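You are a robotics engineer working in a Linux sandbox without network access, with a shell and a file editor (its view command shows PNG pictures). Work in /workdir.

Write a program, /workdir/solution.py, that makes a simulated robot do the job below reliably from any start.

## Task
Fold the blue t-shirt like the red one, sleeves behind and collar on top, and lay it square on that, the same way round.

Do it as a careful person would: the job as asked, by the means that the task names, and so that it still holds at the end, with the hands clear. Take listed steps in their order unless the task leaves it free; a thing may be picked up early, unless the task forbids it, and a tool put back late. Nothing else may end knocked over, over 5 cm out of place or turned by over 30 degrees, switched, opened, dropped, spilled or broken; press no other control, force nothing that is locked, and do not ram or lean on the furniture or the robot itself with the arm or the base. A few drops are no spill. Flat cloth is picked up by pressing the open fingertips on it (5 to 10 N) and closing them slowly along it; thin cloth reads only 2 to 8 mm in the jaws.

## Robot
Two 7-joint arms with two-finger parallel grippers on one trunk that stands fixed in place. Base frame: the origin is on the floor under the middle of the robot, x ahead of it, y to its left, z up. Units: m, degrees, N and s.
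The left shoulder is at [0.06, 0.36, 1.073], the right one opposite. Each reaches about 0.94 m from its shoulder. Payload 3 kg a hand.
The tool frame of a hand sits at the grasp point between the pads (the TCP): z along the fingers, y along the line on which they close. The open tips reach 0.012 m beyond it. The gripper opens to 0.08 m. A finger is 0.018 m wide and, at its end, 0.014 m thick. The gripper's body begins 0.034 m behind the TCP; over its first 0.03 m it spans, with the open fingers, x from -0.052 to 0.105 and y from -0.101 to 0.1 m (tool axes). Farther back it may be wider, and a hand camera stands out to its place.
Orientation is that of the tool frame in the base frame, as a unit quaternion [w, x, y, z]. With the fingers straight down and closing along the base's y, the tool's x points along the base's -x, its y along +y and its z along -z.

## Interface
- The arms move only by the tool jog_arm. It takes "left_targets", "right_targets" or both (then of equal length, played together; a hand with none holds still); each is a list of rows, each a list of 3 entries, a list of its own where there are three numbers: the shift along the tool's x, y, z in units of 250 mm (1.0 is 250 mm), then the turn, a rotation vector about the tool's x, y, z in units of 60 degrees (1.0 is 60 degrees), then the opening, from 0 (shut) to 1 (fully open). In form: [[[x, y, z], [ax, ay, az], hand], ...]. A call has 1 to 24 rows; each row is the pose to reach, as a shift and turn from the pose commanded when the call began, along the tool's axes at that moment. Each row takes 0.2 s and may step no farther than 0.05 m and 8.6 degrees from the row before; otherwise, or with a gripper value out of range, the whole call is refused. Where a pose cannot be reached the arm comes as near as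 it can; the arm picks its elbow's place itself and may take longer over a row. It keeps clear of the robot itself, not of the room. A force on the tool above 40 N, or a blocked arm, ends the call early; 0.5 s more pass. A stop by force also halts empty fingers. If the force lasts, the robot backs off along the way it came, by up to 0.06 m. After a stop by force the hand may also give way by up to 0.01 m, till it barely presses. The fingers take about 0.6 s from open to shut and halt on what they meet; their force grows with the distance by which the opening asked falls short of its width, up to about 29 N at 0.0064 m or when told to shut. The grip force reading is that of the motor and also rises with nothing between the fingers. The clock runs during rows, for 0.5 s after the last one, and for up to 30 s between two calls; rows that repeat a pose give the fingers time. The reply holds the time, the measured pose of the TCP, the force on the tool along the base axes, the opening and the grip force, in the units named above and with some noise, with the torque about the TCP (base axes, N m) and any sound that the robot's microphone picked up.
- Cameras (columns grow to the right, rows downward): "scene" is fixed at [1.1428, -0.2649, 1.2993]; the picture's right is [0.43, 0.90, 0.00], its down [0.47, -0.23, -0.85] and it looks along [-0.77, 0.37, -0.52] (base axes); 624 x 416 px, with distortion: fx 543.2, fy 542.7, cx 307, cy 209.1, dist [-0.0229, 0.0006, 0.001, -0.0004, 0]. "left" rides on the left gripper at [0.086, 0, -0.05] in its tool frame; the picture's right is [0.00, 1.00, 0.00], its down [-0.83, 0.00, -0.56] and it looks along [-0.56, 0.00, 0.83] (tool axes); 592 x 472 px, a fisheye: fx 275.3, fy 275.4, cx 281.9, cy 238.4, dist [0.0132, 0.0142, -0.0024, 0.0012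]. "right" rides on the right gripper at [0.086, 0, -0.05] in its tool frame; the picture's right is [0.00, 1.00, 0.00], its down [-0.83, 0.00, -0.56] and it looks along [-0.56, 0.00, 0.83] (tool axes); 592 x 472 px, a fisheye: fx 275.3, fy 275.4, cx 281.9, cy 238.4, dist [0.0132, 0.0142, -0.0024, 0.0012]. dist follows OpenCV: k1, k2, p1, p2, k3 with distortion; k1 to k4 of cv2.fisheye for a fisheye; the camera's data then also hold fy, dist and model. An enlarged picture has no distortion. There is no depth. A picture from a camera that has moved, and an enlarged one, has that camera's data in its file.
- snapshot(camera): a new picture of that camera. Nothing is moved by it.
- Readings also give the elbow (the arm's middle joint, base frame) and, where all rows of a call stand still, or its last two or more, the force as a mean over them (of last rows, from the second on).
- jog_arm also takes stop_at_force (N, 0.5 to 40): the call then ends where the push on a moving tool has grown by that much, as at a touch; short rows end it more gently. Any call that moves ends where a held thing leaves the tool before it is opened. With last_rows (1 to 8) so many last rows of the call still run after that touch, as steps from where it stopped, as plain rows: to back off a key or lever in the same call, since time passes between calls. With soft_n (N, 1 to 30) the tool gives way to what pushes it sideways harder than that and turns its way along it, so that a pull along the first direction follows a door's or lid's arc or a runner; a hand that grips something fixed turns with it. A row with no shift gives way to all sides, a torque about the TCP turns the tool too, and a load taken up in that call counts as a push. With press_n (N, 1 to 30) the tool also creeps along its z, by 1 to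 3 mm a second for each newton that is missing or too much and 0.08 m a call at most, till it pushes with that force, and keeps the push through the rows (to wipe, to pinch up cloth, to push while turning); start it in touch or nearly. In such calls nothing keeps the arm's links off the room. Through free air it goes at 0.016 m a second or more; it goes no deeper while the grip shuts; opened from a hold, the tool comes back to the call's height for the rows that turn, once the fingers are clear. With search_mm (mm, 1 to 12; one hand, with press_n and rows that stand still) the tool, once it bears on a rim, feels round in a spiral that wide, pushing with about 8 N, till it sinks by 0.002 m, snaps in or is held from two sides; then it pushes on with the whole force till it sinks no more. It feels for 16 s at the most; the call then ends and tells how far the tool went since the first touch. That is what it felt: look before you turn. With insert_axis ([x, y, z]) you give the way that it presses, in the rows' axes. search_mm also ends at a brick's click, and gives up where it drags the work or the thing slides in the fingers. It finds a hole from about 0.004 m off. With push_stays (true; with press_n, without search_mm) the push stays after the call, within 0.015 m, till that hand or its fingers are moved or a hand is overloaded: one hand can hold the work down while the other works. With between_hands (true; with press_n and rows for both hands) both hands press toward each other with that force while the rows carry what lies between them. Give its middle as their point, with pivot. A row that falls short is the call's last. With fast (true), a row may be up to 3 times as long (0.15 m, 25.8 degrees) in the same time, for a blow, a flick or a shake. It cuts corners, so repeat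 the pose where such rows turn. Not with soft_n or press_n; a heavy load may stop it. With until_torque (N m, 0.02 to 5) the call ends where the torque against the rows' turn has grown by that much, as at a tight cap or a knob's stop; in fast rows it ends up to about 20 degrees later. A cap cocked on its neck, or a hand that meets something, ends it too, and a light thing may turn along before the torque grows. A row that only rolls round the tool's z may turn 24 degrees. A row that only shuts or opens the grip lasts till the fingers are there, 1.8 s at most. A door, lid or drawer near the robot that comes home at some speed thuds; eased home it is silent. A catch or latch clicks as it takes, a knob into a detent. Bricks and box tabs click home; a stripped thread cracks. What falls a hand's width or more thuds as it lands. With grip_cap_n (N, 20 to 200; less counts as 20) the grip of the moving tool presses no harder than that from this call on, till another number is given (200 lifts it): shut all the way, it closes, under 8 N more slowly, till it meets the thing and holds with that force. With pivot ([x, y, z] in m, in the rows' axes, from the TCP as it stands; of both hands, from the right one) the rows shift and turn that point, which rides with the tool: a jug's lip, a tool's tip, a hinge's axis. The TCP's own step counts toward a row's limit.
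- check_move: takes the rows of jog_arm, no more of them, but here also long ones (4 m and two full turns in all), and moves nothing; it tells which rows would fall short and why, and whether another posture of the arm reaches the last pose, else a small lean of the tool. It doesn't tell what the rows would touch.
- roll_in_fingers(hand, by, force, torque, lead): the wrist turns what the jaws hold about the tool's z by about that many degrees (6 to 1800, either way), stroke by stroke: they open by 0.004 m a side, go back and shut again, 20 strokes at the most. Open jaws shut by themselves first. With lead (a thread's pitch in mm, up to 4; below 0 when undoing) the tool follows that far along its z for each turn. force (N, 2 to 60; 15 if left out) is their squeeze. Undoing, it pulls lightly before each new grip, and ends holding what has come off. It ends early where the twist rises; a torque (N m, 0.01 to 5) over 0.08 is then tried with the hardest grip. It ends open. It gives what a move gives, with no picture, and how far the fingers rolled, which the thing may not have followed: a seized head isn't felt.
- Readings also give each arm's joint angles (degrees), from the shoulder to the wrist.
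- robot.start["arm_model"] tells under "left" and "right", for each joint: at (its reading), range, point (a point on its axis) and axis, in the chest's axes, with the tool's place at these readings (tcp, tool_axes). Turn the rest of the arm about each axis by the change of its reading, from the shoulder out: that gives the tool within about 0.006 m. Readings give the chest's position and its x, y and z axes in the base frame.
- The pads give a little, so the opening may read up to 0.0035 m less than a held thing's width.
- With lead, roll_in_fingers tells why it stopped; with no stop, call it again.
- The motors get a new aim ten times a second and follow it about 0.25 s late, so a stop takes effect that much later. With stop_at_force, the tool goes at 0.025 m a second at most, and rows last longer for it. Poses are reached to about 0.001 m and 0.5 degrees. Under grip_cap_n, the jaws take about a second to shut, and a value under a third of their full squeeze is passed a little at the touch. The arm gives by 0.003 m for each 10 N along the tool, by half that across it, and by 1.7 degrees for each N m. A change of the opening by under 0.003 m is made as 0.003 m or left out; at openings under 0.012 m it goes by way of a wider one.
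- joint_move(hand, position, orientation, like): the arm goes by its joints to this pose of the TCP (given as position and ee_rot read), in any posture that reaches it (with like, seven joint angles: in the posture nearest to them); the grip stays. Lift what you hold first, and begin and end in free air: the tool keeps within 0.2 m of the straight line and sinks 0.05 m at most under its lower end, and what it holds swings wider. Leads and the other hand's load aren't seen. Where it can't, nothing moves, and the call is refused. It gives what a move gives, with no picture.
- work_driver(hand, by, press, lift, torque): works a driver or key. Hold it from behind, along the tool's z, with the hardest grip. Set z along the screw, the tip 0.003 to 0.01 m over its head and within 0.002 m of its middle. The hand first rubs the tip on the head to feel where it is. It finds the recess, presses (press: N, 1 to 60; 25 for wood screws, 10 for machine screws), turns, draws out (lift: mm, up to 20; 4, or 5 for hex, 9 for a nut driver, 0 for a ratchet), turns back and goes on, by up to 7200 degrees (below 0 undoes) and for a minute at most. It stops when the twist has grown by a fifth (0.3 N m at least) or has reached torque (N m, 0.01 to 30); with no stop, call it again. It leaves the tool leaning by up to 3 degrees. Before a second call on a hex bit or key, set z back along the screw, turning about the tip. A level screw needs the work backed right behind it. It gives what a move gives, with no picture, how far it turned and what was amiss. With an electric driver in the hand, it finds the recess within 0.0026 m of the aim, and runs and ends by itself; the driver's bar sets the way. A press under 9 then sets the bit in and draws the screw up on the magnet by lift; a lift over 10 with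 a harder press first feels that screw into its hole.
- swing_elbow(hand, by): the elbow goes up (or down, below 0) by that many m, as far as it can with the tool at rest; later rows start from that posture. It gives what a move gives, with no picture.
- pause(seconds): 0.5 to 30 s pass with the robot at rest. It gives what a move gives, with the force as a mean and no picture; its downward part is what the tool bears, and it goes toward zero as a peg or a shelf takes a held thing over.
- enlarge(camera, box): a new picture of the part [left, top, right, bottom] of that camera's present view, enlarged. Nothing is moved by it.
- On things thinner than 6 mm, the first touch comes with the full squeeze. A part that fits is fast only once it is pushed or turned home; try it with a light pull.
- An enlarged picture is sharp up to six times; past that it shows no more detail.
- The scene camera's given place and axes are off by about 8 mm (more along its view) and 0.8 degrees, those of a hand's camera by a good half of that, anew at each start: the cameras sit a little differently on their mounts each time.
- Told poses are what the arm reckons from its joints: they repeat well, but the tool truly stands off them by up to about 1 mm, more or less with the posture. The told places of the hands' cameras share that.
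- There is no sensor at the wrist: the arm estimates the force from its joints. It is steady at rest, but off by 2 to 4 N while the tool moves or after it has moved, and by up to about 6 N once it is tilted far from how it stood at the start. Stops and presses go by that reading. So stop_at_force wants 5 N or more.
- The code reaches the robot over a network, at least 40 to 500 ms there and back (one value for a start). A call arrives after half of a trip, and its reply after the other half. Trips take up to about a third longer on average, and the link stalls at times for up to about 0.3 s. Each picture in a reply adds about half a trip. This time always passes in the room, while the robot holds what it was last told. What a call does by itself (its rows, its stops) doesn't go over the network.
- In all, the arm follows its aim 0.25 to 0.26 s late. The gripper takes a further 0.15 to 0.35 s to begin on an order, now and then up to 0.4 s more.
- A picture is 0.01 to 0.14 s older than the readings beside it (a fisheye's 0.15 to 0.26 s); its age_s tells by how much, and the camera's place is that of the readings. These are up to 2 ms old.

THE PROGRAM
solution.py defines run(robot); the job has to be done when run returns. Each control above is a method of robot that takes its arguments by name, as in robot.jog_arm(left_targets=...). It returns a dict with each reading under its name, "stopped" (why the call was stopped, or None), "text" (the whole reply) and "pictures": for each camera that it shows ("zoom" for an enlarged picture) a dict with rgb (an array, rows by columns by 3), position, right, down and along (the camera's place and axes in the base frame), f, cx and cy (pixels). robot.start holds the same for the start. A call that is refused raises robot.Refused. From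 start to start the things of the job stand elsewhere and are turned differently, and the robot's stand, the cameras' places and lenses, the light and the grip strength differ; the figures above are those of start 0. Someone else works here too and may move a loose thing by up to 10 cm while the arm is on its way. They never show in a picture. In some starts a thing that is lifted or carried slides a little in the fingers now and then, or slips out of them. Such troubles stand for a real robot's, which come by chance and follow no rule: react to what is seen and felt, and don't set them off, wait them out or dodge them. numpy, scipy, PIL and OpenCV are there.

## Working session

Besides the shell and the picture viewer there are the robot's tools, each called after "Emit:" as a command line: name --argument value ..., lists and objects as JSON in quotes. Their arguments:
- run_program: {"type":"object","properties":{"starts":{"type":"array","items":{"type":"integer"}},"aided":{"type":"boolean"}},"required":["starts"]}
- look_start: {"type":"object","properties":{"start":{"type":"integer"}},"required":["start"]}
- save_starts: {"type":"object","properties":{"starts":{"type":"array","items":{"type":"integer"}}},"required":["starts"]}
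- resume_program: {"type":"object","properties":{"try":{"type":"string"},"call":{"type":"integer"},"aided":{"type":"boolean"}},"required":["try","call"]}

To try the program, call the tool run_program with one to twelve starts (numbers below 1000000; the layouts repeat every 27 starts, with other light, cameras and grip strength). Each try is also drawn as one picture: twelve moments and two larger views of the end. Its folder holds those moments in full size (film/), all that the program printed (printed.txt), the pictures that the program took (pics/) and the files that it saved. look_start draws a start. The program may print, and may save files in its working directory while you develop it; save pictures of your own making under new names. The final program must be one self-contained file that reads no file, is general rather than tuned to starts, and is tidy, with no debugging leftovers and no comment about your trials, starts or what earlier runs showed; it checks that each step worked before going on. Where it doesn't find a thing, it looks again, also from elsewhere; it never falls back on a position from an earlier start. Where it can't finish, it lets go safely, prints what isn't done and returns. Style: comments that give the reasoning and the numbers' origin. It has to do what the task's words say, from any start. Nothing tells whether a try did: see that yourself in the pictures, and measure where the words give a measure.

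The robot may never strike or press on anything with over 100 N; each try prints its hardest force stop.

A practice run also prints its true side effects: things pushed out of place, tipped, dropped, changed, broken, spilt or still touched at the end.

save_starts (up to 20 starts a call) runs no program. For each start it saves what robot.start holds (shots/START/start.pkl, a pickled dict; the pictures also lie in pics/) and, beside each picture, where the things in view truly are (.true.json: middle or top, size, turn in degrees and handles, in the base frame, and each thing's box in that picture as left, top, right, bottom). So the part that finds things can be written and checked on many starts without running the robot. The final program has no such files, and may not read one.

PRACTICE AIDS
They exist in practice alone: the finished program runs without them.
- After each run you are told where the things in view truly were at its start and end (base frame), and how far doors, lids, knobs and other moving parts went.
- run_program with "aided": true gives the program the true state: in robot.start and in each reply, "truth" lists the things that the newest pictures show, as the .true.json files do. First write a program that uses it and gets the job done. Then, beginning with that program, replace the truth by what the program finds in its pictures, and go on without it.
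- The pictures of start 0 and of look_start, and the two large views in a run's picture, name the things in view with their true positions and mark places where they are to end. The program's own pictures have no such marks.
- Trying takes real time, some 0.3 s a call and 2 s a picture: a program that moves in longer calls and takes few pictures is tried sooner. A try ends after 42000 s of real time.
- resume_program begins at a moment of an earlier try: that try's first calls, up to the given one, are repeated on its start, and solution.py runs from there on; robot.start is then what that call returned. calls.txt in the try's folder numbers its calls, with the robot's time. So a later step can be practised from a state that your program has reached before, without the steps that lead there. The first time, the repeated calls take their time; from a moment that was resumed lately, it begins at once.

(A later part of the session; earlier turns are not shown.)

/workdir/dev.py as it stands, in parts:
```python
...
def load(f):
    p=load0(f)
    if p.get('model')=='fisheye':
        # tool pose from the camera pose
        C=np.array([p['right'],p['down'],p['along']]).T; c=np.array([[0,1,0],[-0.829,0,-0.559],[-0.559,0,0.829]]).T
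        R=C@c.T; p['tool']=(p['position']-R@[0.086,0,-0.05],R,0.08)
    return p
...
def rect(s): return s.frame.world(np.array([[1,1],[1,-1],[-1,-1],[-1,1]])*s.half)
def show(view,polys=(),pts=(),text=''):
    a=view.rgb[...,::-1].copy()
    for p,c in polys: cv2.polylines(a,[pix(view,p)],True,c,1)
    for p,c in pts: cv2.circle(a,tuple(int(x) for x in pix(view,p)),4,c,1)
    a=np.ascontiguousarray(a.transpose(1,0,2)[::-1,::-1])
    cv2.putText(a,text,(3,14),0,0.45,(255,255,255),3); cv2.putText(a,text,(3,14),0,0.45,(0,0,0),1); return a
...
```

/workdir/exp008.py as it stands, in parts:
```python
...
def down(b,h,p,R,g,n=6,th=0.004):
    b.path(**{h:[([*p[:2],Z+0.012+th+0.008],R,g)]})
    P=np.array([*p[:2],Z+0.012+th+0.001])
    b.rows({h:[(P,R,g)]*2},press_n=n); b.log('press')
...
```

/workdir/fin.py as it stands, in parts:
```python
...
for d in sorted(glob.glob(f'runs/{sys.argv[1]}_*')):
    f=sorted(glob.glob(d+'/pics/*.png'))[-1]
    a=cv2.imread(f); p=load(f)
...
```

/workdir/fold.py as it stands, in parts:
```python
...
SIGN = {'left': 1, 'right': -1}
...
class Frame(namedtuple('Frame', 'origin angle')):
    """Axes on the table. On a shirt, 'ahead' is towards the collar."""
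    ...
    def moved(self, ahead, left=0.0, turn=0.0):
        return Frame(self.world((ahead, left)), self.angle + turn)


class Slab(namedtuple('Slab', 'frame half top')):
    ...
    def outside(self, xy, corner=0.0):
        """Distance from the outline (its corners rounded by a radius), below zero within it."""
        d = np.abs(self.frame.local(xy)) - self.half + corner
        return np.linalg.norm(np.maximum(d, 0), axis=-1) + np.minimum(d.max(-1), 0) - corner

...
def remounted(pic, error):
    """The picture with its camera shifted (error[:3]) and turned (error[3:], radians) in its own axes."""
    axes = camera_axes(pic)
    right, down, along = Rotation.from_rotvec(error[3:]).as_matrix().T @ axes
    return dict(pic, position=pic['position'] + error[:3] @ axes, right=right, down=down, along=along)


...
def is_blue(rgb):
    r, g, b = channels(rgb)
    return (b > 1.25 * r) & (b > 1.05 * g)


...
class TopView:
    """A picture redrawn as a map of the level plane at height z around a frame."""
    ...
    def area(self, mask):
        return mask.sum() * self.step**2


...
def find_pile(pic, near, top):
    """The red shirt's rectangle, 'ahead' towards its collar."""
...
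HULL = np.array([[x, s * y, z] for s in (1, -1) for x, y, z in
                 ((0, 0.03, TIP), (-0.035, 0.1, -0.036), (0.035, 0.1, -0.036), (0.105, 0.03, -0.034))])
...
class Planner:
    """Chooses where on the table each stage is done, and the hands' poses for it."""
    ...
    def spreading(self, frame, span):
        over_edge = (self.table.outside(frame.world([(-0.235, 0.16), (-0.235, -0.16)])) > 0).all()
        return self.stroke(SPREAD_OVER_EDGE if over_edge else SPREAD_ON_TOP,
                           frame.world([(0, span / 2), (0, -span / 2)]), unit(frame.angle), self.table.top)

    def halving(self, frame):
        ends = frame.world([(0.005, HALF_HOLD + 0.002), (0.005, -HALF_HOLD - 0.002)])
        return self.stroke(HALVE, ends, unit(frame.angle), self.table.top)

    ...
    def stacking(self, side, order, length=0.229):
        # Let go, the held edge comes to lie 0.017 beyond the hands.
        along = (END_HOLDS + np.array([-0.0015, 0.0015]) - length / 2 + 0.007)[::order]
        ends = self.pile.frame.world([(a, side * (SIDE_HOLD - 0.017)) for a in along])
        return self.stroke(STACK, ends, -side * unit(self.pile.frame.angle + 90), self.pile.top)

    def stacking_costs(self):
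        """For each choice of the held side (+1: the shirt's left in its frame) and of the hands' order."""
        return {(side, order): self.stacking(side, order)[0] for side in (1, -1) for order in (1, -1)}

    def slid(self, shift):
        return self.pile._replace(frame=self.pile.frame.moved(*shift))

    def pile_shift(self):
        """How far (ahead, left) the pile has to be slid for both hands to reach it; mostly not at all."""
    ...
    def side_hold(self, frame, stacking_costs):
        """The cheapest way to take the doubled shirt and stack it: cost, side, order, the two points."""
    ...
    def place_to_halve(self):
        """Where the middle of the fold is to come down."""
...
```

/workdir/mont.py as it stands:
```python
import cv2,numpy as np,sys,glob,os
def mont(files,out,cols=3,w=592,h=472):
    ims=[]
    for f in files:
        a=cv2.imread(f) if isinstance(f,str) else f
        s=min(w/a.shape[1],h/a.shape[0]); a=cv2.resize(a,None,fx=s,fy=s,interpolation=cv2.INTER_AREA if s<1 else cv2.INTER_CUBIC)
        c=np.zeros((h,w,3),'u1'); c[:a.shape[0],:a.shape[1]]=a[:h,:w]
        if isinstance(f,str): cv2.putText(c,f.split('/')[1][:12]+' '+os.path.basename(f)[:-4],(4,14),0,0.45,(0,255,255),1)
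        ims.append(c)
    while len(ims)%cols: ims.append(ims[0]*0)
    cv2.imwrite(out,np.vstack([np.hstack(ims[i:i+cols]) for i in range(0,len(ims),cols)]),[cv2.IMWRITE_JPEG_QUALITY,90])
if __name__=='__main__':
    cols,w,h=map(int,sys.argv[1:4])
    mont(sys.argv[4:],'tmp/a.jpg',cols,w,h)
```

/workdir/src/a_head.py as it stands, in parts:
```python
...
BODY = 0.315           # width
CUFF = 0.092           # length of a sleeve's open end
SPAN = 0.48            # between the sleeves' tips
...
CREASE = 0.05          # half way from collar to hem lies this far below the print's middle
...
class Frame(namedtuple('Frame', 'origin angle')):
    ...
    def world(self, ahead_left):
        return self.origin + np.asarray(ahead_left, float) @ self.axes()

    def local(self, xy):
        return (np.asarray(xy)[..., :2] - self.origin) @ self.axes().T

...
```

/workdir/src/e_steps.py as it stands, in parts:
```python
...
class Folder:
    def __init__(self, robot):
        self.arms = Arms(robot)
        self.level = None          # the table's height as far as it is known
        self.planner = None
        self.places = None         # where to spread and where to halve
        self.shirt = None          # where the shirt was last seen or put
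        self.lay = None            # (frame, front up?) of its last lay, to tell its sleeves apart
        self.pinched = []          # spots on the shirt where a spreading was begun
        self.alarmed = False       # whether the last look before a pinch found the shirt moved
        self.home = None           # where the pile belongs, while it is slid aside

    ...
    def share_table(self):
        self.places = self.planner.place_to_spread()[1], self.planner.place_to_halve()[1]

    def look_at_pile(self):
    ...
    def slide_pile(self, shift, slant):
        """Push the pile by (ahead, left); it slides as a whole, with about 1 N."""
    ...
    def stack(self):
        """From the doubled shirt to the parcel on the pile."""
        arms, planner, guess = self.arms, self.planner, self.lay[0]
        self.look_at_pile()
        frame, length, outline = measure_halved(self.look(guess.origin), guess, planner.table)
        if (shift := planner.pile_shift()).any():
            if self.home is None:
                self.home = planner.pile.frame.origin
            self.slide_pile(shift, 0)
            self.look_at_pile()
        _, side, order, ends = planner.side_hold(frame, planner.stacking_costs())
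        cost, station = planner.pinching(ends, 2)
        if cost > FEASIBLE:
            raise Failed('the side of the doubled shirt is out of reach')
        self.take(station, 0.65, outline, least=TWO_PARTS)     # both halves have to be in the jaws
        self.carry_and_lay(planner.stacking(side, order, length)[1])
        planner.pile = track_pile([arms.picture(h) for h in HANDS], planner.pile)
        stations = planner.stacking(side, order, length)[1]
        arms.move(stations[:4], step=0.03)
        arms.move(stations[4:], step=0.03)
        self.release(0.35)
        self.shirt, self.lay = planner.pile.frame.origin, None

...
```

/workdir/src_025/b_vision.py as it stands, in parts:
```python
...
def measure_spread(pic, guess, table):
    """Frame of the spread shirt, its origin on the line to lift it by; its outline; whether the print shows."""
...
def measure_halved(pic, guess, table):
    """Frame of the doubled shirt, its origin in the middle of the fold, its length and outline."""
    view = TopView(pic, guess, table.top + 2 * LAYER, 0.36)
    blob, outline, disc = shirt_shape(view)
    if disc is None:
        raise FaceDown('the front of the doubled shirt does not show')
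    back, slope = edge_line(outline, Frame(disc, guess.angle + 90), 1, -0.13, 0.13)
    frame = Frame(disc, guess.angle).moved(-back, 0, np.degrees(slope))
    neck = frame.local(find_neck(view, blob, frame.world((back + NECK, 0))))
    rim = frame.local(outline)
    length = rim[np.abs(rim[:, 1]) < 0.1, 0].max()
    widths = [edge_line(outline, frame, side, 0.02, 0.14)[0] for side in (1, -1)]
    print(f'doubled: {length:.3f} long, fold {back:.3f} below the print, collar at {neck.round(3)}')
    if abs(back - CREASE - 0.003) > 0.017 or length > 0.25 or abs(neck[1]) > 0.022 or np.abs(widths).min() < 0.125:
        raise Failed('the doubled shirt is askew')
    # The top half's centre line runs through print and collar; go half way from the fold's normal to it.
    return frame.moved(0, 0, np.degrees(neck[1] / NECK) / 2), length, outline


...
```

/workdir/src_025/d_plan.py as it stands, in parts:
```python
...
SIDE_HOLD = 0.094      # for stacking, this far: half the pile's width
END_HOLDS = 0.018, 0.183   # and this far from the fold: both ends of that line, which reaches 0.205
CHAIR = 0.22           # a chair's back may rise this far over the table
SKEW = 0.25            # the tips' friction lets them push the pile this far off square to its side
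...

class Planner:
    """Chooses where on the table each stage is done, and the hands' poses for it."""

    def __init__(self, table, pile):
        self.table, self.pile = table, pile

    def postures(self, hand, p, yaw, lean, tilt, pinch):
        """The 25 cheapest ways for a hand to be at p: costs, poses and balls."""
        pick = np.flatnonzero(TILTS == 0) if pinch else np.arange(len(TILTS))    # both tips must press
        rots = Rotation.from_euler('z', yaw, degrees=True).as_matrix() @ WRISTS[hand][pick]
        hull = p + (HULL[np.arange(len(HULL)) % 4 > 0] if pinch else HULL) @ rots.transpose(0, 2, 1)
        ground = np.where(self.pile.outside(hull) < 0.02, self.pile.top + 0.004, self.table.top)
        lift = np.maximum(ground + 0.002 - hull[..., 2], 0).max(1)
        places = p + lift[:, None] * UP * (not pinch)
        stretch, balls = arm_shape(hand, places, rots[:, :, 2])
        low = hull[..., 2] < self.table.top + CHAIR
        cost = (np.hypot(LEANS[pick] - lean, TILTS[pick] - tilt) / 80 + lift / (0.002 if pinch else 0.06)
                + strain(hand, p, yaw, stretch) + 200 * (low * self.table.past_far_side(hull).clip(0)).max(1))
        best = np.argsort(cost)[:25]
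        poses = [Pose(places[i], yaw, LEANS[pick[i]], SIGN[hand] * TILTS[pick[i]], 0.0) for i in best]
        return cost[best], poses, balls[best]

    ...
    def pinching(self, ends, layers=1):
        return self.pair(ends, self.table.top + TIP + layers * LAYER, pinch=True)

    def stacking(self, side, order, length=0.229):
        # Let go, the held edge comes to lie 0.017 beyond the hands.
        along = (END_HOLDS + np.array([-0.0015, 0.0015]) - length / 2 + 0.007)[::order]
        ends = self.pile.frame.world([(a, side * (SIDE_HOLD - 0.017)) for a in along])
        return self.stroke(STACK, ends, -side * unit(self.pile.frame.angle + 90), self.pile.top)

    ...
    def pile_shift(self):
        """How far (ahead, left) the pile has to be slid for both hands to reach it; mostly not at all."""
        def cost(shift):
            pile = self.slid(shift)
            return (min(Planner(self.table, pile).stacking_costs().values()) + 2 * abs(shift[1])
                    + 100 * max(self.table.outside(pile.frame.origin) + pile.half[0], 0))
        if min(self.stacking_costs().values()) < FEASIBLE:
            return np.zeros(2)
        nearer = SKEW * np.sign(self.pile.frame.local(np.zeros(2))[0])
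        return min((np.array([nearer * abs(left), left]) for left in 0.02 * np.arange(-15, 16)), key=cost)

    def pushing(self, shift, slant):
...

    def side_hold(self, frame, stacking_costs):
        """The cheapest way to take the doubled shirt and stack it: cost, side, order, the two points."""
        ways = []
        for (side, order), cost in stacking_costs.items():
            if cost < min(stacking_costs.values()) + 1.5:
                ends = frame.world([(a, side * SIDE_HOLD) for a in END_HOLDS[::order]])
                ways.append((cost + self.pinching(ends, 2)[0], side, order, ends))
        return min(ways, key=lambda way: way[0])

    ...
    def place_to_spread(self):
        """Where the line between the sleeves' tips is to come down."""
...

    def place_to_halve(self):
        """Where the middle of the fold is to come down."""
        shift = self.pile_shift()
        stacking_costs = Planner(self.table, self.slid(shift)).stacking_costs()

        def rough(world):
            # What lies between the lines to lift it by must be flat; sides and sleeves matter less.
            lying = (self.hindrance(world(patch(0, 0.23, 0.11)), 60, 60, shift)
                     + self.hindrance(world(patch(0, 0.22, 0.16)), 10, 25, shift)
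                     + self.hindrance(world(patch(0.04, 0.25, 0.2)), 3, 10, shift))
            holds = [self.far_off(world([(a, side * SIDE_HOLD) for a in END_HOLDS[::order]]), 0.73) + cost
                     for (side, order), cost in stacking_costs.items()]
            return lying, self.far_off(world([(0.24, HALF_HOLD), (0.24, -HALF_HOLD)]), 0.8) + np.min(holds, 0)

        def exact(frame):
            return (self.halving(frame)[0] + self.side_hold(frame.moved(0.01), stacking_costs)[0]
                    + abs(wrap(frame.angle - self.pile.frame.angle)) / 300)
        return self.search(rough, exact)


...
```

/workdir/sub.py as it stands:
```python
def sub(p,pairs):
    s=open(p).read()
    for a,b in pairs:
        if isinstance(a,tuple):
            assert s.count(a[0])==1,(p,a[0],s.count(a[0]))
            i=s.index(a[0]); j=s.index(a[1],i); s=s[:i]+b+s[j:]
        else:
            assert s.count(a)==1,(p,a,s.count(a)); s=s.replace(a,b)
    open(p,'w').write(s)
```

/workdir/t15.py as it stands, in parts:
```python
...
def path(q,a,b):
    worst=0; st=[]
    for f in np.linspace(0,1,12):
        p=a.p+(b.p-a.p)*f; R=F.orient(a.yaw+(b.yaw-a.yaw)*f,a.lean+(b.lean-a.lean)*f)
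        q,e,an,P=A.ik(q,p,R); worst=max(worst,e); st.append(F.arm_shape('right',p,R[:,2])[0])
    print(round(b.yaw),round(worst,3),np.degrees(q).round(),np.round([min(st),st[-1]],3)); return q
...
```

View /workdir/tmp/a.jpg

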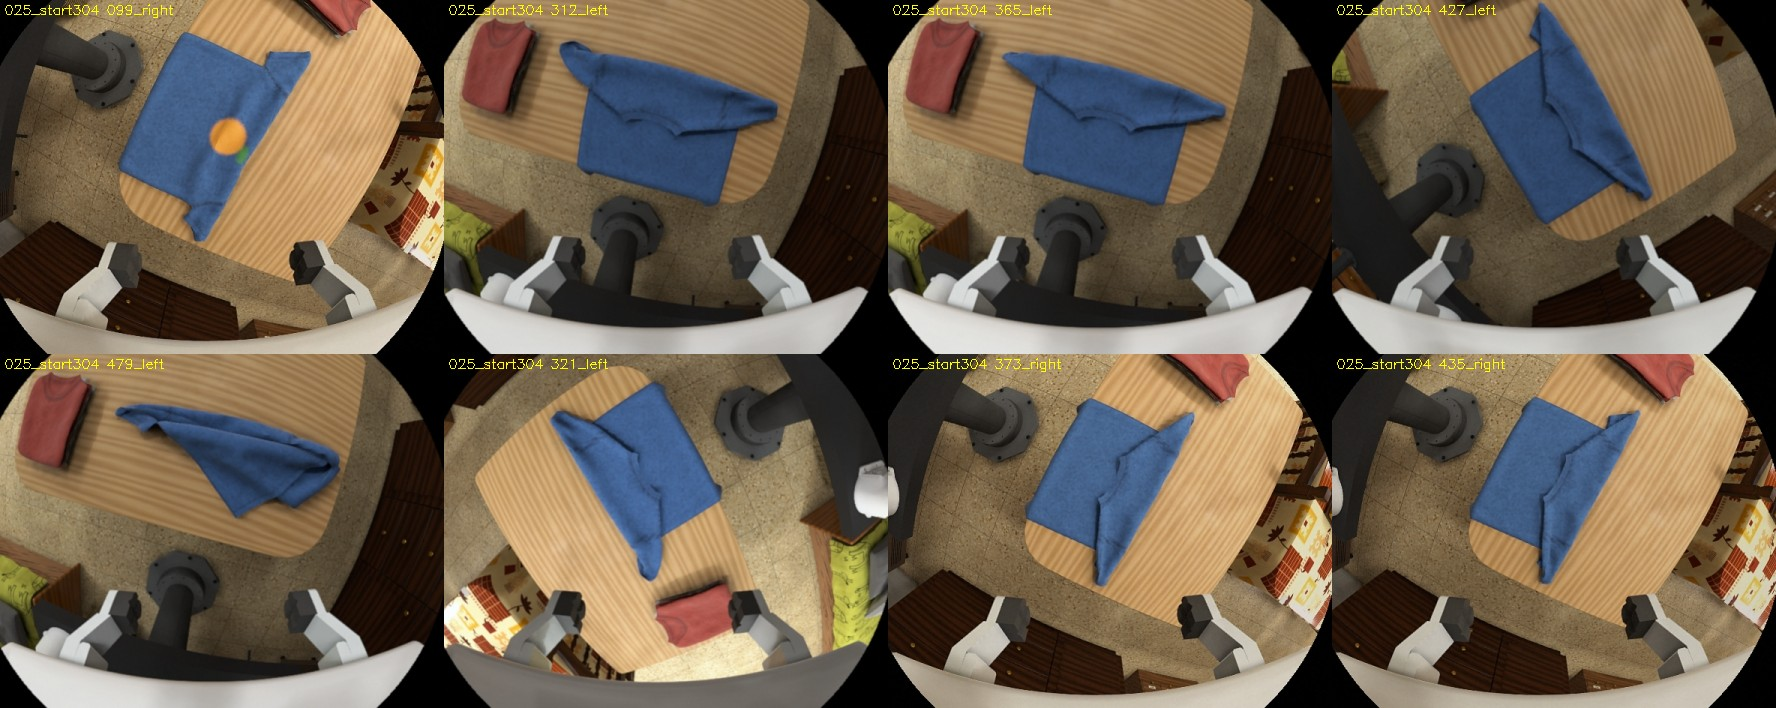

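```bash
cd /workdir; cat > t22.py <<'E'
from dev import *
import time
st=pickle.load(open('runs/023_start115/state.pkl','rb')); P0=st['planner']
print(P0.table)
pile=P0.pile._replace(frame=F.Frame(np.array([0.780,0.404]),-6.0))
P=F.Planner(P0.table,pile); sh=P.pile_shift(); print('shift',sh)
c,fr=P.place_to_halve(); print(c,fr)
Q=F.Planner(P.table,P.slid(sh)); sc=Q.stacking_costs(); print(sc)
print(Q.side_hold(fr.moved(0.01),sc))
for so in ((1,-1),(-1,-1)):
  print(so)
  for s in Q.stacking(*so)[1]: print('  ',[(q.p.round(3).tolist(),round(q.yaw),int(q.lean),int(q.roll)) for q in s.values()])
for left in (-0.16,-0.19,-0.22,-0.25,-0.28,-0.31):
    sh=np.array([0.25*left,left]); Q=F.Planner(P.table,P.slid(sh)); sc=Q.stacking_costs()
    print(left,{k:round(v,2) for k,v in sc.items() if v<9},Q.table.outside(Q.pile.frame.origin).round(3),[(int(q.lean),int(q.roll)) for q in Q.stacking(1,-1)[1][-1].values()])
E
python3 t22.py
```

```text
Slab(frame=Frame(origin=array([0.855 , 0.1375]), angle=np.float64(0.0)), half=array([0.2765, 0.419 ]), top=np.float64(0.7303999999999999))
shift [-0.05 -0.2 ]
2.492679067073422 Frame(origin=array([ 0.6685, -0.1915]), angle=np.float64(45.0))
{(1, 1): np.float64(18.135450149180524), (1, -1): np.float64(1.1415885991868244), (-1, 1): np.float64(9.46516451297777), (-1, -1): np.float64(0.6208453403949004)}
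(np.float64(1.2040885991868244), 1, -1, array([[ 0.73850357,  0.01143965],
       [ 0.62183095, -0.10523297]]))
(1, -1)
   [([0.79, 0.241, 1.138], 174, -7, 25), ([0.623, 0.259, 1.138], -6, 5, 35)]
   [([0.79, 0.241, 1.103], 174, 0, 10), ([0.623, 0.259, 1.103], -6, 0, 40)]
   [([0.781, 0.152, 1.018], 174, 5, 25), ([0.614, 0.169, 1.018], -6, 14, 20)]
   [([0.774, 0.092, 0.958], 174, 5, 25), ([0.607, 0.109, 0.958], -6, 14, 15)]
   [([0.777, 0.122, 0.923], 174, 10, 30), ([0.61, 0.139, 0.923], -6, 10, 10)]
   [([0.787, 0.211, 0.843], 174, 10, 30), ([0.62, 0.229, 0.843], -6, 10, 20)]
   [([0.794, 0.279, 0.798], 174, 5, 25), ([0.627, 0.296, 0.801], -6, 14, 35)]
(-1, -1)
   [([0.782, 0.163, 1.138], 174, 0, 30), ([0.615, 0.181, 1.138], -6, 10, 20)]
   [([0.782, 0.163, 1.103], 174, 0, 20), ([0.615, 0.181, 1.103], -6, 5, 25)]
   [([0.791, 0.253, 1.018], 174, 5, 15), ([0.624, 0.271, 1.018], -6, 10, 35)]
   [([0.798, 0.313, 0.958], 174, 5, 5), ([0.63, 0.33, 0.958], -6, 10, 45)]
   [([0.794, 0.283, 0.923], 174, 10, -10), ([0.627, 0.3, 0.923], -6, 14, 50)]
   [([0.785, 0.193, 0.843], 174, 5, -10), ([0.618, 0.211, 0.843], -6, 10, 45)]
   [([0.778, 0.126, 0.792], 174, 5, 0), ([0.611, 0.143, 0.801], -6, 10, 35)]
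-0.16 {(1, -1): np.float64(5.83), (-1, -1): np.float64(3.41)} -0.145 [(5, 25), (14, 50)]
-0.19 {(1, -1): np.float64(1.49), (-1, -1): np.float64(0.65)} -0.134 [(5, 25), (14, 45)]
-0.22 {(1, -1): np.float64(1.28), (-1, 1): np.float64(7.56), (-1, -1): np.float64(0.59)} -0.124 [(10, 30), (14, 20)]
-0.25 {(1, -1): np.float64(0.97), (-1, 1): np.float64(4.8), (-1, -1): np.float64(0.55)} -0.113 [(10, 30), (14, 20)]
-0.28 {(1, 1): np.float64(4.3), (1, -1): np.float64(0.77), (-1, 1): np.float64(2.08), (-1, -1): np.float64(1.44)} -0.103 [(14, 30), (14, 15)]
-0.31 {(1, 1): np.float64(1.32), (1, -1): np.float64(1.06), (-1, 1): np.float64(0.53), (-1, -1): np.float64(0.85)} -0.092 [(10, 30), (14, 15)]
```

```bash
cd /workdir; cat > t23.py <<'E'
from dev import *
D='runs/025_start304/pics/'
def L(f,m=None):
    p=load(D+f); return F.remounted(p,m) if m is not None else p
ml=np.r_[np.array([0.7,1.8,-3.7])/1000,np.radians([0.07,0,0.11])]
pile=F.find_pile(L('133_left.png',ml),np.array([0.73,0.2]),0.769); print(pile)
v=F.TopView(L('157_left.png',ml),pile.frame,pile.top+0.02,0.17,0.0005)
a=show(v,[(rect(pile),(0,255,255))])
v2=F.TopView(L('125_right.png'),F.Frame(np.array([0.746,-0.114]),45),0.738,0.26,0.00076)
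mont.mont([a,show(v2)],'tmp/a.jpg',2,680,680)
E
python3 t23.py; sed -n 128,146p runs/025_start304/calls.txt; sed -n 1,400p runs/025_start304/calls.txt | grep -vE "s (jog_arm|snapshot|pause|swing_elbow)$"
```

```text
Slab(frame=Frame(origin=array([0.72080933, 0.20766581]), angle=np.float64(-7.643931732982992)), half=array([0.11299567, 0.09103717]), top=0.769)
128 281.8 s jog_arm
129 285.0 s jog_arm
130 288.4 s jog_arm
131 289.8 s jog_arm
132 292.3 s jog_arm
133 293.9 s pause
134 294.4 s snapshot
135 296.9 s jog_arm
136 300.1 s jog_arm
137 303.3 s jog_arm
138 304.4 s jog_arm
139 307.0 s jog_arm
140 308.5 s pause
141 309.0 s snapshot
142 319.1 s jog_arm
143 320.6 s pause
144 321.1 s snapshot
145 323.4 s jog_arm
146 324.6 s jog_arm
```

View /workdir/tmp/a.jpg

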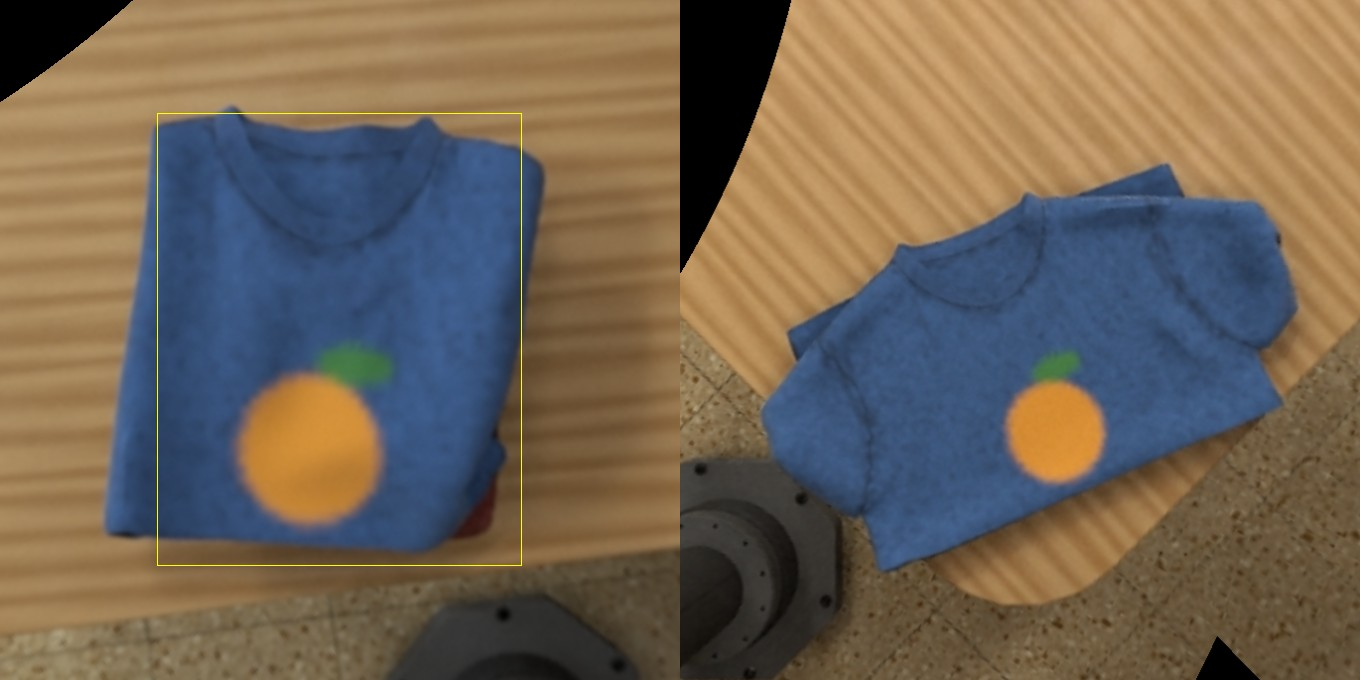

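```bash
cd /workdir; cat > t24.py <<'E'
from dev import *
for d in sorted(glob.glob('runs/023_*')+glob.glob('runs/019_*')):
    if not os.path.exists(d+'/state.pkl'): continue
    try: st=pickle.load(open(d+'/state.pkl','rb')); P=st['planner']; pl=st['places']
    except Exception as e: continue
    k=int(d.split('start')[1])
    if k%27==7: continue
    sc=P.stacking_costs(); _,side,order,ends=P.side_hold(pl[1].moved(0.01),sc)
    f=lambda S,n:[[int(q.roll*F.SIGN[h]) for h,q in S[i].items()] for i in n]
    par=[l.strip()[21:50] for l in open(d+'/log.txt') if l.startswith('parcel')]
    print(d[5:],k%27,'spread',f(P.spreading(pl[0],0.445)[1],[-1]),'halve',f(P.halving(pl[1])[1],[1,-1]),(side,order),f(P.stacking(side,order)[1],[3,-1]),par[:1])
E
python3 t24.py
```

```text
019_start100 19 spread [[20, 50]] halve [[15, 35], [-40, 25]] (1, -1) [[20, 0], [30, 20]] []
019_start101 20 spread [[25, 30]] halve [[30, 35], [25, 25]] (-1, -1) [[0, -30], [-25, -30]] ['[-0.009  0.002 -0.003  0.006]']
019_start103 22 spread [[20, 40]] halve [[30, 40], [25, 25]] (1, -1) [[0, 0], [25, 30]] []
019_start106 25 spread [[25, 40]] halve [[30, 50], [25, 25]] (1, -1) [[0, 0], [30, 0]] ['[0.002 0.002 0.005 0.   ], si']
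019_start81 0 spread [[25, 40]] halve [[30, 40], [25, 25]] (1, -1) [[0, 0], [35, 10]] ['[-0.007  0.007 -0.001  0.001]']
019_start82 1 spread [[25, 25]] halve [[30, 30], [25, 25]] (1, -1) [[0, 0], [10, 20]] ['[-0.01   0.006  0.001 -0.002]']
019_start85 4 spread [[25, 25]] halve [[30, 30], [25, 25]] (1, -1) [[0, 0], [-5, 30]] ['[-0.003  0.     0.01   0.002]']
019_start86 5 spread [[20, 25]] halve [[30, 30], [20, 0]] (1, 1) [[-15, 10], [-30, -30]] []
019_start89 8 spread [[25, 30]] halve [[30, 35], [25, 25]] (1, -1) [[0, -5], [30, 0]] ['[-0.002 -0.005  0.006  0.003]']
019_start93 12 spread [[25, 40]] halve [[30, 40], [25, 25]] (1, -1) [[0, 0], [30, 30]] ['[-0.005  0.005  0.003 -0.001]']
019_start96 15 spread [[20, 25]] halve [[10, 40], [-40, 25]] (1, -1) [[10, 0], [35, 10]] ['[-0.006  0.007  0.002  0.002]']
023_start110 2 spread [[25, 25]] halve [[30, 30], [25, 25]] (1, -1) [[0, 0], [30, 20]] []
023_start111 3 spread [[25, 25]] halve [[30, 30], [25, 25]] (1, -1) [[0, 0], [30, 10]] []
023_start112 4 spread [[25, 25]] halve [[30, 30], [25, 25]] (1, -1) [[0, 0], [-5, 30]] []
023_start113 5 spread [[20, 25]] halve [[10, 35], [-35, 25]] (1, -1) [[20, -5], [35, 10]] []
023_start114 6 spread [[25, 30]] halve [[30, 30], [25, 25]] (1, -1) [[0, 0], [30, 15]] []
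023_start116 8 spread [[25, 35]] halve [[30, 30], [25, 25]] (1, -1) [[0, -5], [30, 0]] ['[-0.011  0.005  0.001  0.003]']
023_start117 9 spread [[20, 25]] halve [[30, 30], [25, 25]] (1, -1) [[0, 0], [-10, 30]] []
023_start123 15 spread [[20, 25]] halve [[15, 40], [-25, 25]] (1, -1) [[10, 0], [35, 10]] ['[-0.008 -0.002  0.007  0.003]']
023_start127 19 spread [[25, 25]] halve [[15, 30], [-35, 25]] (1, -1) [[20, 0], [30, 20]] ['[-0.014  0.001  0.004  0.002]']
023_start130 22 spread [[20, 40]] halve [[30, 35], [25, 25]] (1, -1) [[0, 0], [25, 30]] ['[-0.005  0.004  0.004  0.   ]']
```

```bash
cd /workdir; python3 - <<'E'
from sub import sub
sub('src/d_plan.py',[
("""        hull = p + (HULL[np.arange(len(HULL)) % 4 > 0] if pinch else HULL) @ rots.transpose(0, 2, 1)
        ground = np.where(self.pile.outside(hull) < 0.02, self.pile.top + 0.004, self.table.top)
        lift = np.maximum(ground + 0.002 - hull[..., 2], 0).max(1)
""","""        hull = p + HULL @ rots.transpose(0, 2, 1)
        body, off_pile = HULL[:, 2] < 0, self.pile.outside(hull)
        ground = np.where(off_pile < 0.02, self.pile.top + 0.004, self.table.top)
        if not pinch:                         # a body that comes down on the parcel drags it along
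            ground += PARCEL * body * (off_pile < 0)
        lift = (np.maximum(ground + 0.002 - hull[..., 2], 0) * (body | (not pinch))).max(1)
"""),
("""CHAIR = 0.22 ""","""PARCEL = 0.025         # thickness of the folded shirt
CHAIR = 0.22 """),
("""            return (min(Planner(self.table, pile).stacking_costs().values()) + 2 * abs(shift[1])
""","""            # Two ways to stack should be good: the doubled shirt may be out of reach for one.
            return (sorted(Planner(self.table, pile).stacking_costs().values())[1] + abs(shift[1])
"""),
("""    def place_to_halve(self):
        \"\"\"Where the middle of the fold is to come down.\"\"\"
        shift = self.pile_shift()
""","""    def place_to_halve(self, shift):
        \"\"\"Where the middle of the fold is to come down, out of the way of a pile that is to be slid.\"\"\"
"""),
])
sub('src/e_steps.py',[
("""        self.places = self.planner.place_to_spread()[1], self.planner.place_to_halve()[1]
""","""        self.shift = self.planner.pile_shift()
        self.places = self.planner.place_to_spread()[1], self.planner.place_to_halve(self.shift)[1]
"""),
("""        self.shirt = None          # where the shirt was last""","""        self.shift = None          # how far the pile has to be slid for stacking
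        self.shirt = None          # where the shirt was last"""),
("""        if (shift := planner.pile_shift()).any():
            if self.home is None:
                self.home = planner.pile.frame.origin
            self.slide_pile(shift, 0)
""","""        if self.shift.any() and self.home is None:
            self.home = planner.pile.frame.origin
            self.slide_pile(self.shift, 0)
"""),
])
E
cat > t22.py <<'E'
from dev import *
import time
st=pickle.load(open('runs/023_start115/state.pkl','rb')); P0=st['planner']
pile=P0.pile._replace(frame=F.Frame(np.array([0.780,0.404]),-6.0))
P=F.Planner(P0.table,pile); print('shift',P.pile_shift())
for left in (-0.2,-0.22,-0.24,-0.26,-0.28,-0.3):
    sh=np.array([0.25*left,left]); Q=F.Planner(P.table,P.slid(sh)); sc=Q.stacking_costs()
    t=time.time(); c,fr=P.place_to_halve(sh); h=Q.side_hold(fr.moved(0.01),sc)
    print(left,{k:round(float(v),2) for k,v in sc.items() if v<4},round(c,2),fr.origin.round(3),fr.angle,round(h[0],2),h[1:3],[[(int(q.lean),int(q.roll),round(float(q.p[2]),3)) for q in s.values()] for s in Q.stacking(*h[1:3])[1][-2:]],round(time.time()-t))
E
python3 t22.py; python3 t24.py | cut -d' ' -f1,2,9- | cut -c1-110
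```

```text
shift [-0.06 -0.24]
-0.2 {(1, -1): 1.3, (-1, -1): 0.62} 2.65 [ 0.669 -0.191] 45.0 1.36 (1, -1) [[(10, 30, 0.843), (10, 20, 0.843)], [(5, 25, 0.798), (14, 30, 0.812)]] 4
-0.22 {(1, -1): 1.28, (-1, -1): 0.59} 2.71 [ 0.699 -0.221] 67.5 1.34 (1, -1) [[(10, 30, 0.843), (10, 20, 0.843)], [(10, 30, 0.799), (14, 20, 0.795)]] 4
-0.24 {(1, -1): 1.03, (-1, -1): 0.56} 2.54 [ 0.699 -0.221] 75.0 1.1 (1, -1) [[(14, 30, 0.843), (14, 15, 0.843)], [(10, 30, 0.799), (14, 20, 0.795)]] 4
-0.26 {(1, -1): 0.91, (-1, 1): 3.88, (-1, -1): 0.53} 2.51 [ 0.714 -0.236] 75.0 0.97 (1, -1) [[(14, 35, 0.843), (14, 10, 0.843)], [(14, 30, 0.799), (14, 15, 0.793)]] 4
-0.28 {(1, 1): 3.53, (1, -1): 0.77, (-1, 1): 2.08, (-1, -1): 1.44} 2.57 [ 0.714 -0.236] 75.0 0.83 (1, -1) [[(10, 45, 0.843), (14, 5, 0.843)], [(14, 30, 0.799), (14, 15, 0.793)]] 4
-0.3 {(1, 1): 1.92, (1, -1): 0.89, (-1, 1): 0.58, (-1, -1): 0.91} 3.31 [ 0.714 -0.251] 82.5 0.96 (1, -1) [[(14, 45, 0.843), (10, 0, 0.843)], [(10, 30, 0.799), (14, 15, 0.793)]] 4
019_start100 19 [-40, 25]] (1, -1) [[20, 0], [30, 20]] []
019_start101 20 [25, 25]] (-1, -1) [[0, -30], [-25, -30]] ['[-0.009  0.002 -0.003  0.006]']
019_start103 22 [25, 25]] (1, -1) [[0, 0], [25, 30]] []
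019_start106 25 [25, 25]] (1, -1) [[0, 0], [30, 0]] ['[0.002 0.002 0.005 0.   ], si']
019_start81 0 [25, 25]] (1, -1) [[0, 0], [35, 10]] ['[-0.007  0.007 -0.001  0.001]']
019_start82 1 [25, 25]] (1, -1) [[0, 0], [10, 20]] ['[-0.01   0.006  0.001 -0.002]']
019_start85 4 [25, 25]] (1, -1) [[0, 0], [-5, 30]] ['[-0.003  0.     0.01   0.002]']
019_start86 5 [20, 0]] (1, 1) [[-15, 10], [-30, -30]] []
019_start89 8 [25, 25]] (1, -1) [[0, -5], [30, 0]] ['[-0.002 -0.005  0.006  0.003]']
019_start93 12 [25, 25]] (1, -1) [[0, 0], [30, 30]] ['[-0.005  0.005  0.003 -0.001]']
019_start96 15 [-40, 25]] (1, -1) [[10, 0], [35, 10]] ['[-0.006  0.007  0.002  0.002]']
023_start110 2 [25, 25]] (1, -1) [[0, 0], [30, 20]] []
023_start111 3 [25, 25]] (1, -1) [[0, 0], [30, 10]] []
023_start112 4 [25, 25]] (1, -1) [[0, 0], [-5, 30]] []
023_start113 5 [-35, 25]] (1, -1) [[20, -5], [35, 10]] []
023_start114 6 [25, 25]] (1, -1) [[0, 0], [30, 15]] []
023_start116 8 [25, 25]] (1, -1) [[0, -5], [30, 0]] ['[-0.011  0.005  0.001  0.003]']
023_start117 9 [25, 25]] (1, -1) [[0, 0], [-10, 30]] []
023_start123 15 [-25, 25]] (1, -1) [[10, 0], [35, 10]] ['[-0.008 -0.002  0.007  0.003]']
023_start127 19 [-35, 25]] (1, -1) [[20, 0], [30, 20]] ['[-0.014  0.001  0.004  0.002]']
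023_start130 22 [25, 25]] (1, -1) [[0, 0], [25, 30]] ['[-0.005  0.004  0.004  0.   ]']
```

```bash
cd /workdir; cat > t25.py <<'E'
from dev import *
import re
ims=[]
for k in (311,302,309,300):
    d=f'runs/025_start{k}/'; fs=sorted(glob.glob(d+'pics/*.png'))
    m=eval(open(d+'printed.txt').read().split('mounts ')[1].split('\n')[0]); M={h:np.r_[np.array(x[:3])/1000,np.radians(x[3:])] for h,x in zip(F.HANDS,m)}
    old=pickle.load(open(glob.glob(f'runs/0[12][389]_start*/state.pkl')[0],'rb')) if 0 else None
    big=[f for f in fs if 60<int(os.path.basename(f)[:3])]
    # the spread look: second picture after the last side look of the first spreading
    for f in big:
        p=load(f); h='left' if 'left' in f else 'right'; p=F.remounted(p,M[h])
        if p['along'][2]<-0.8 and p['position'][2]>1.12:
            ray=np.array(p['along']); c=np.array(p['position'])[:2]
            v=F.TopView(p,F.Frame(c,0),0.735,0.36,0.0016)
            if v.area(F.is_blue(v.rgb))>0.05: ims.append(show(v,text=f'{k} {os.path.basename(f)}'))
        if len(ims)%2==0 and ims and int(os.path.basename(f)[:3])>112 and len(ims)>=2*((311,302,309,300).index(k)+1): break
mont.mont(ims,'tmp/a.jpg',4,450,450)
E
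python3 t25.py
```

```text
(no output)
```

View /workdir/tmp/a.jpg

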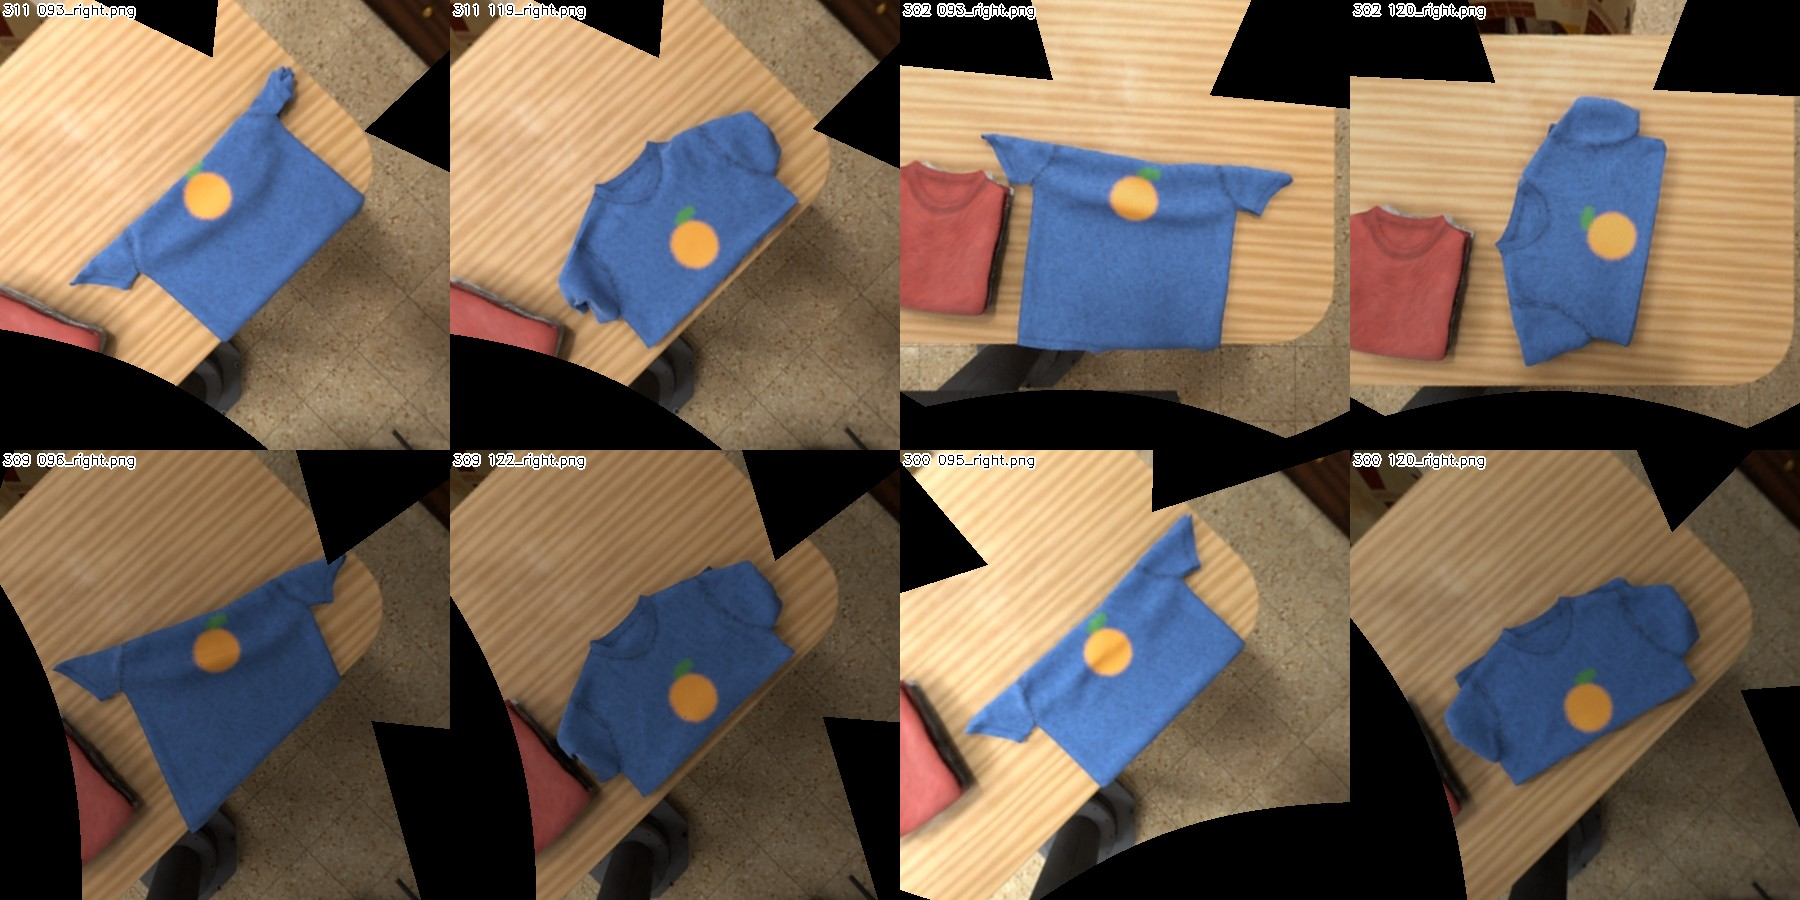

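```bash
cd /workdir; python3 - <<'E'
from sub import sub
sub('src/d_plan.py',[
("""END_HOLDS = 0.018, 0.183   # and this far from the fold: both ends of that line, which reaches 0.205
""",""),
("""class Planner:
""","""def end_holds(length=LENGTH):
    \"\"\"For stacking, the hands' distances from the fold: at both ends of the line that they lift.

    That line reaches 0.205, but the longer the collar's half, the shorter the hem's half below it.
    \"\"\"
    return np.array([0.018, min(0.183, 0.42 - length)])


class Planner:
"""),
("def stacking(self, side, order, length=0.229):","def stacking(self, side, order, length=LENGTH):"),
("along = (END_HOLDS + np","along = (end_holds(length) + np"),
("def side_hold(self, frame, stacking_costs):","def side_hold(self, frame, stacking_costs, length=LENGTH):"),
("ends = frame.world([(a, side * SIDE_HOLD) for a in END_HOLDS[::order]])","ends = frame.world([(a, side * SIDE_HOLD) for a in end_holds(length)[::order]])"),
("world([(a, side * SIDE_HOLD) for a in END_HOLDS[::order]]), 0.73)","world([(a, side * SIDE_HOLD) for a in end_holds()[::order]]), 0.73)"),
("""        nearer = SKEW * np.sign(self.pile.frame.local(np.zeros(2))[0])
        return min((np.array([nearer * abs(left), left]) for left in 0.02 * np.arange(-15, 16)), key=cost)
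""","""        nearer = np.sign(self.pile.frame.local(np.zeros(2)))
        return min((nearer * (skew * way, way) for way in np.arange(0.04, 0.31, 0.02)
                    for skew in (0.4 * SKEW, 0.7 * SKEW, SKEW)), key=cost)
"""),
])
sub('src/a_head.py',[("CUFF = 0.092 ","LENGTH = 0.229         # from the collar to a fold half way down\nCUFF = 0.092 ")])
sub('src/e_steps.py',[("planner.side_hold(frame, planner.stacking_costs())","planner.side_hold(frame, planner.stacking_costs(), length)")])
sub('src/b_vision.py',[("""    if abs(back - CREASE - 0.003) > 0.017 or length > 0.25 or abs(neck[1]) > 0.022 or np.abs(widths).min() < 0.125:
""","""    # Beyond these limits the hem would stick out, or the parcel be too long or lopsided.
    if back < CREASE - 0.015 or length > LENGTH + 0.023 or abs(neck[1]) > 0.022 or np.abs(widths).min() < 0.125:
""")])
E
cat > t26.py <<'E'
from dev import *
out=[]
for d in sorted(glob.glob('runs/023_*')):
    st=pickle.load(open(d+'/state.pkl','rb')); P=st['planner']; pl=st['places']; k=int(d.split('start')[1])
    if k%27==7:
        P.pile=P.pile._replace(frame=F.Frame(np.array([0.780,0.404]),-6.0)); sh=P.pile_shift(); c,fr=P.place_to_halve(sh); print(sh,c,fr); pl=(0,fr); P=F.Planner(P.table,P.slid(sh))
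    sc=P.stacking_costs(); r=[]
    for L in (0.229,0.252):
        c,side,order,ends=P.side_hold(pl[1].moved(0.01),sc,L); r+=[round(float(P.pinching(ends,2)[0]),2),round(float(P.stacking(side,order,L)[0]),2)]
    print(k%27,r,end='; ')
E
python3 t26.py
cat > t27.py <<'E'
from dev import *
items=[]
for d in sorted(glob.glob('runs/01[5-9]_*')+glob.glob('runs/023_*')):
    try: L=pickle.load(open(d+'/snaps.pkl','rb')); st=pickle.load(open(d+'/state.pkl','rb')); P=st['planner']; fr=st['places'][0].moved(-0.1)
    except Exception: continue
    for x in L:
        if x[1].startswith('halve>look>'):
            t=[t for t in x[2].get('truth',[]) if 'blue' in t['name']]
            if not t: continue
            c=fr.local(np.array(t[0]['own_corners']))
            items.append((d+'/'+x[0],fr,P.table,int(np.sign(c[0,1]-c[1,1]))))
def fr_for(k):
    for d in sorted(glob.glob('runs/023_*')+glob.glob('runs/019_*')+glob.glob('runs/018_*'))[::-1]:
        if int(d.split('start')[1])%27==k%27:
            st=pickle.load(open(d+'/state.pkl','rb')); return st['places'][0].moved(-0.1),st['planner'].table
for k,fs in ((304,['312_left','365_left','427_left']),(311,['465_right'])):
    for f in fs: items.append((f'runs/025_start{k}/pics/{f}.png',*(fr_for(k) or fr_for(300)),0))
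keep=[];ims=[];signs=[]
for f,fr,tb,s in items:
    p=load(f)
    try: g,o,pr=F.measure_spread(p,fr,tb)
    except Exception as e: continue
    if pr: signs.append(s); continue
    keep.append((f,fr,tb,s,g)); ims.append(show(F.TopView(p,g,0.735,0.25,0.0014),text=f'{f[5:17]} {s}'))
print(len(items),signs,len(keep)); pickle.dump(keep,open('tmp/noprint.pkl','wb'))
mont.mont(ims,'tmp/a.jpg',5,357,357)
E
python3 t27.py
```

```text
2 [0.0, 0.31, 0.0, 0.31]; 3 [0.0, 0.38, 0.0, 0.38]; 4 [0.0, 0.56, 0.0, 0.62]; 5 [0.06, 0.56, 0.06, 1.17]; 6 [0.0, 0.33, 0.0, 0.37]; [-0.049 -0.28 ] 2.587292811310072 Frame(origin=array([ 0.6985, -0.2365]), angle=np.float64(75.0))
7 [0.06, 0.8, 0.06, 0.9]; 8 [0.0, 0.8, 0.0, 1.1]; 9 [0.0, 0.62, 0.0, 0.76]; 15 [0.06, 0.48, 0.06, 0.5]; 19 [1.66, 0.31, 3.26, 0.33]; 22 [0.0, 0.27, 0.0, 0.31]; [-0.049 -0.28 ] 2.380645605759032 Frame(origin=array([ 0.6935, -0.2415]), angle=np.float64(75.0))
7 [0.06, 0.8, 0.06, 0.9]; Traceback (most recent call last):
  File "/workdir/t27.py", line 20, in <module>
    p=load(f)
  File "/workdir/dev.py", line 9, in load
    p=load0(f)
  File "/workdir/lib0.py", line 29, in load
    p=json.load(open(fn+'.json'))
                ~~~~^^^^^^^^^^^^
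FileNotFoundError: [Errno 2] No such file or directory: 'runs/017_start28/pics/069_right.json'
```

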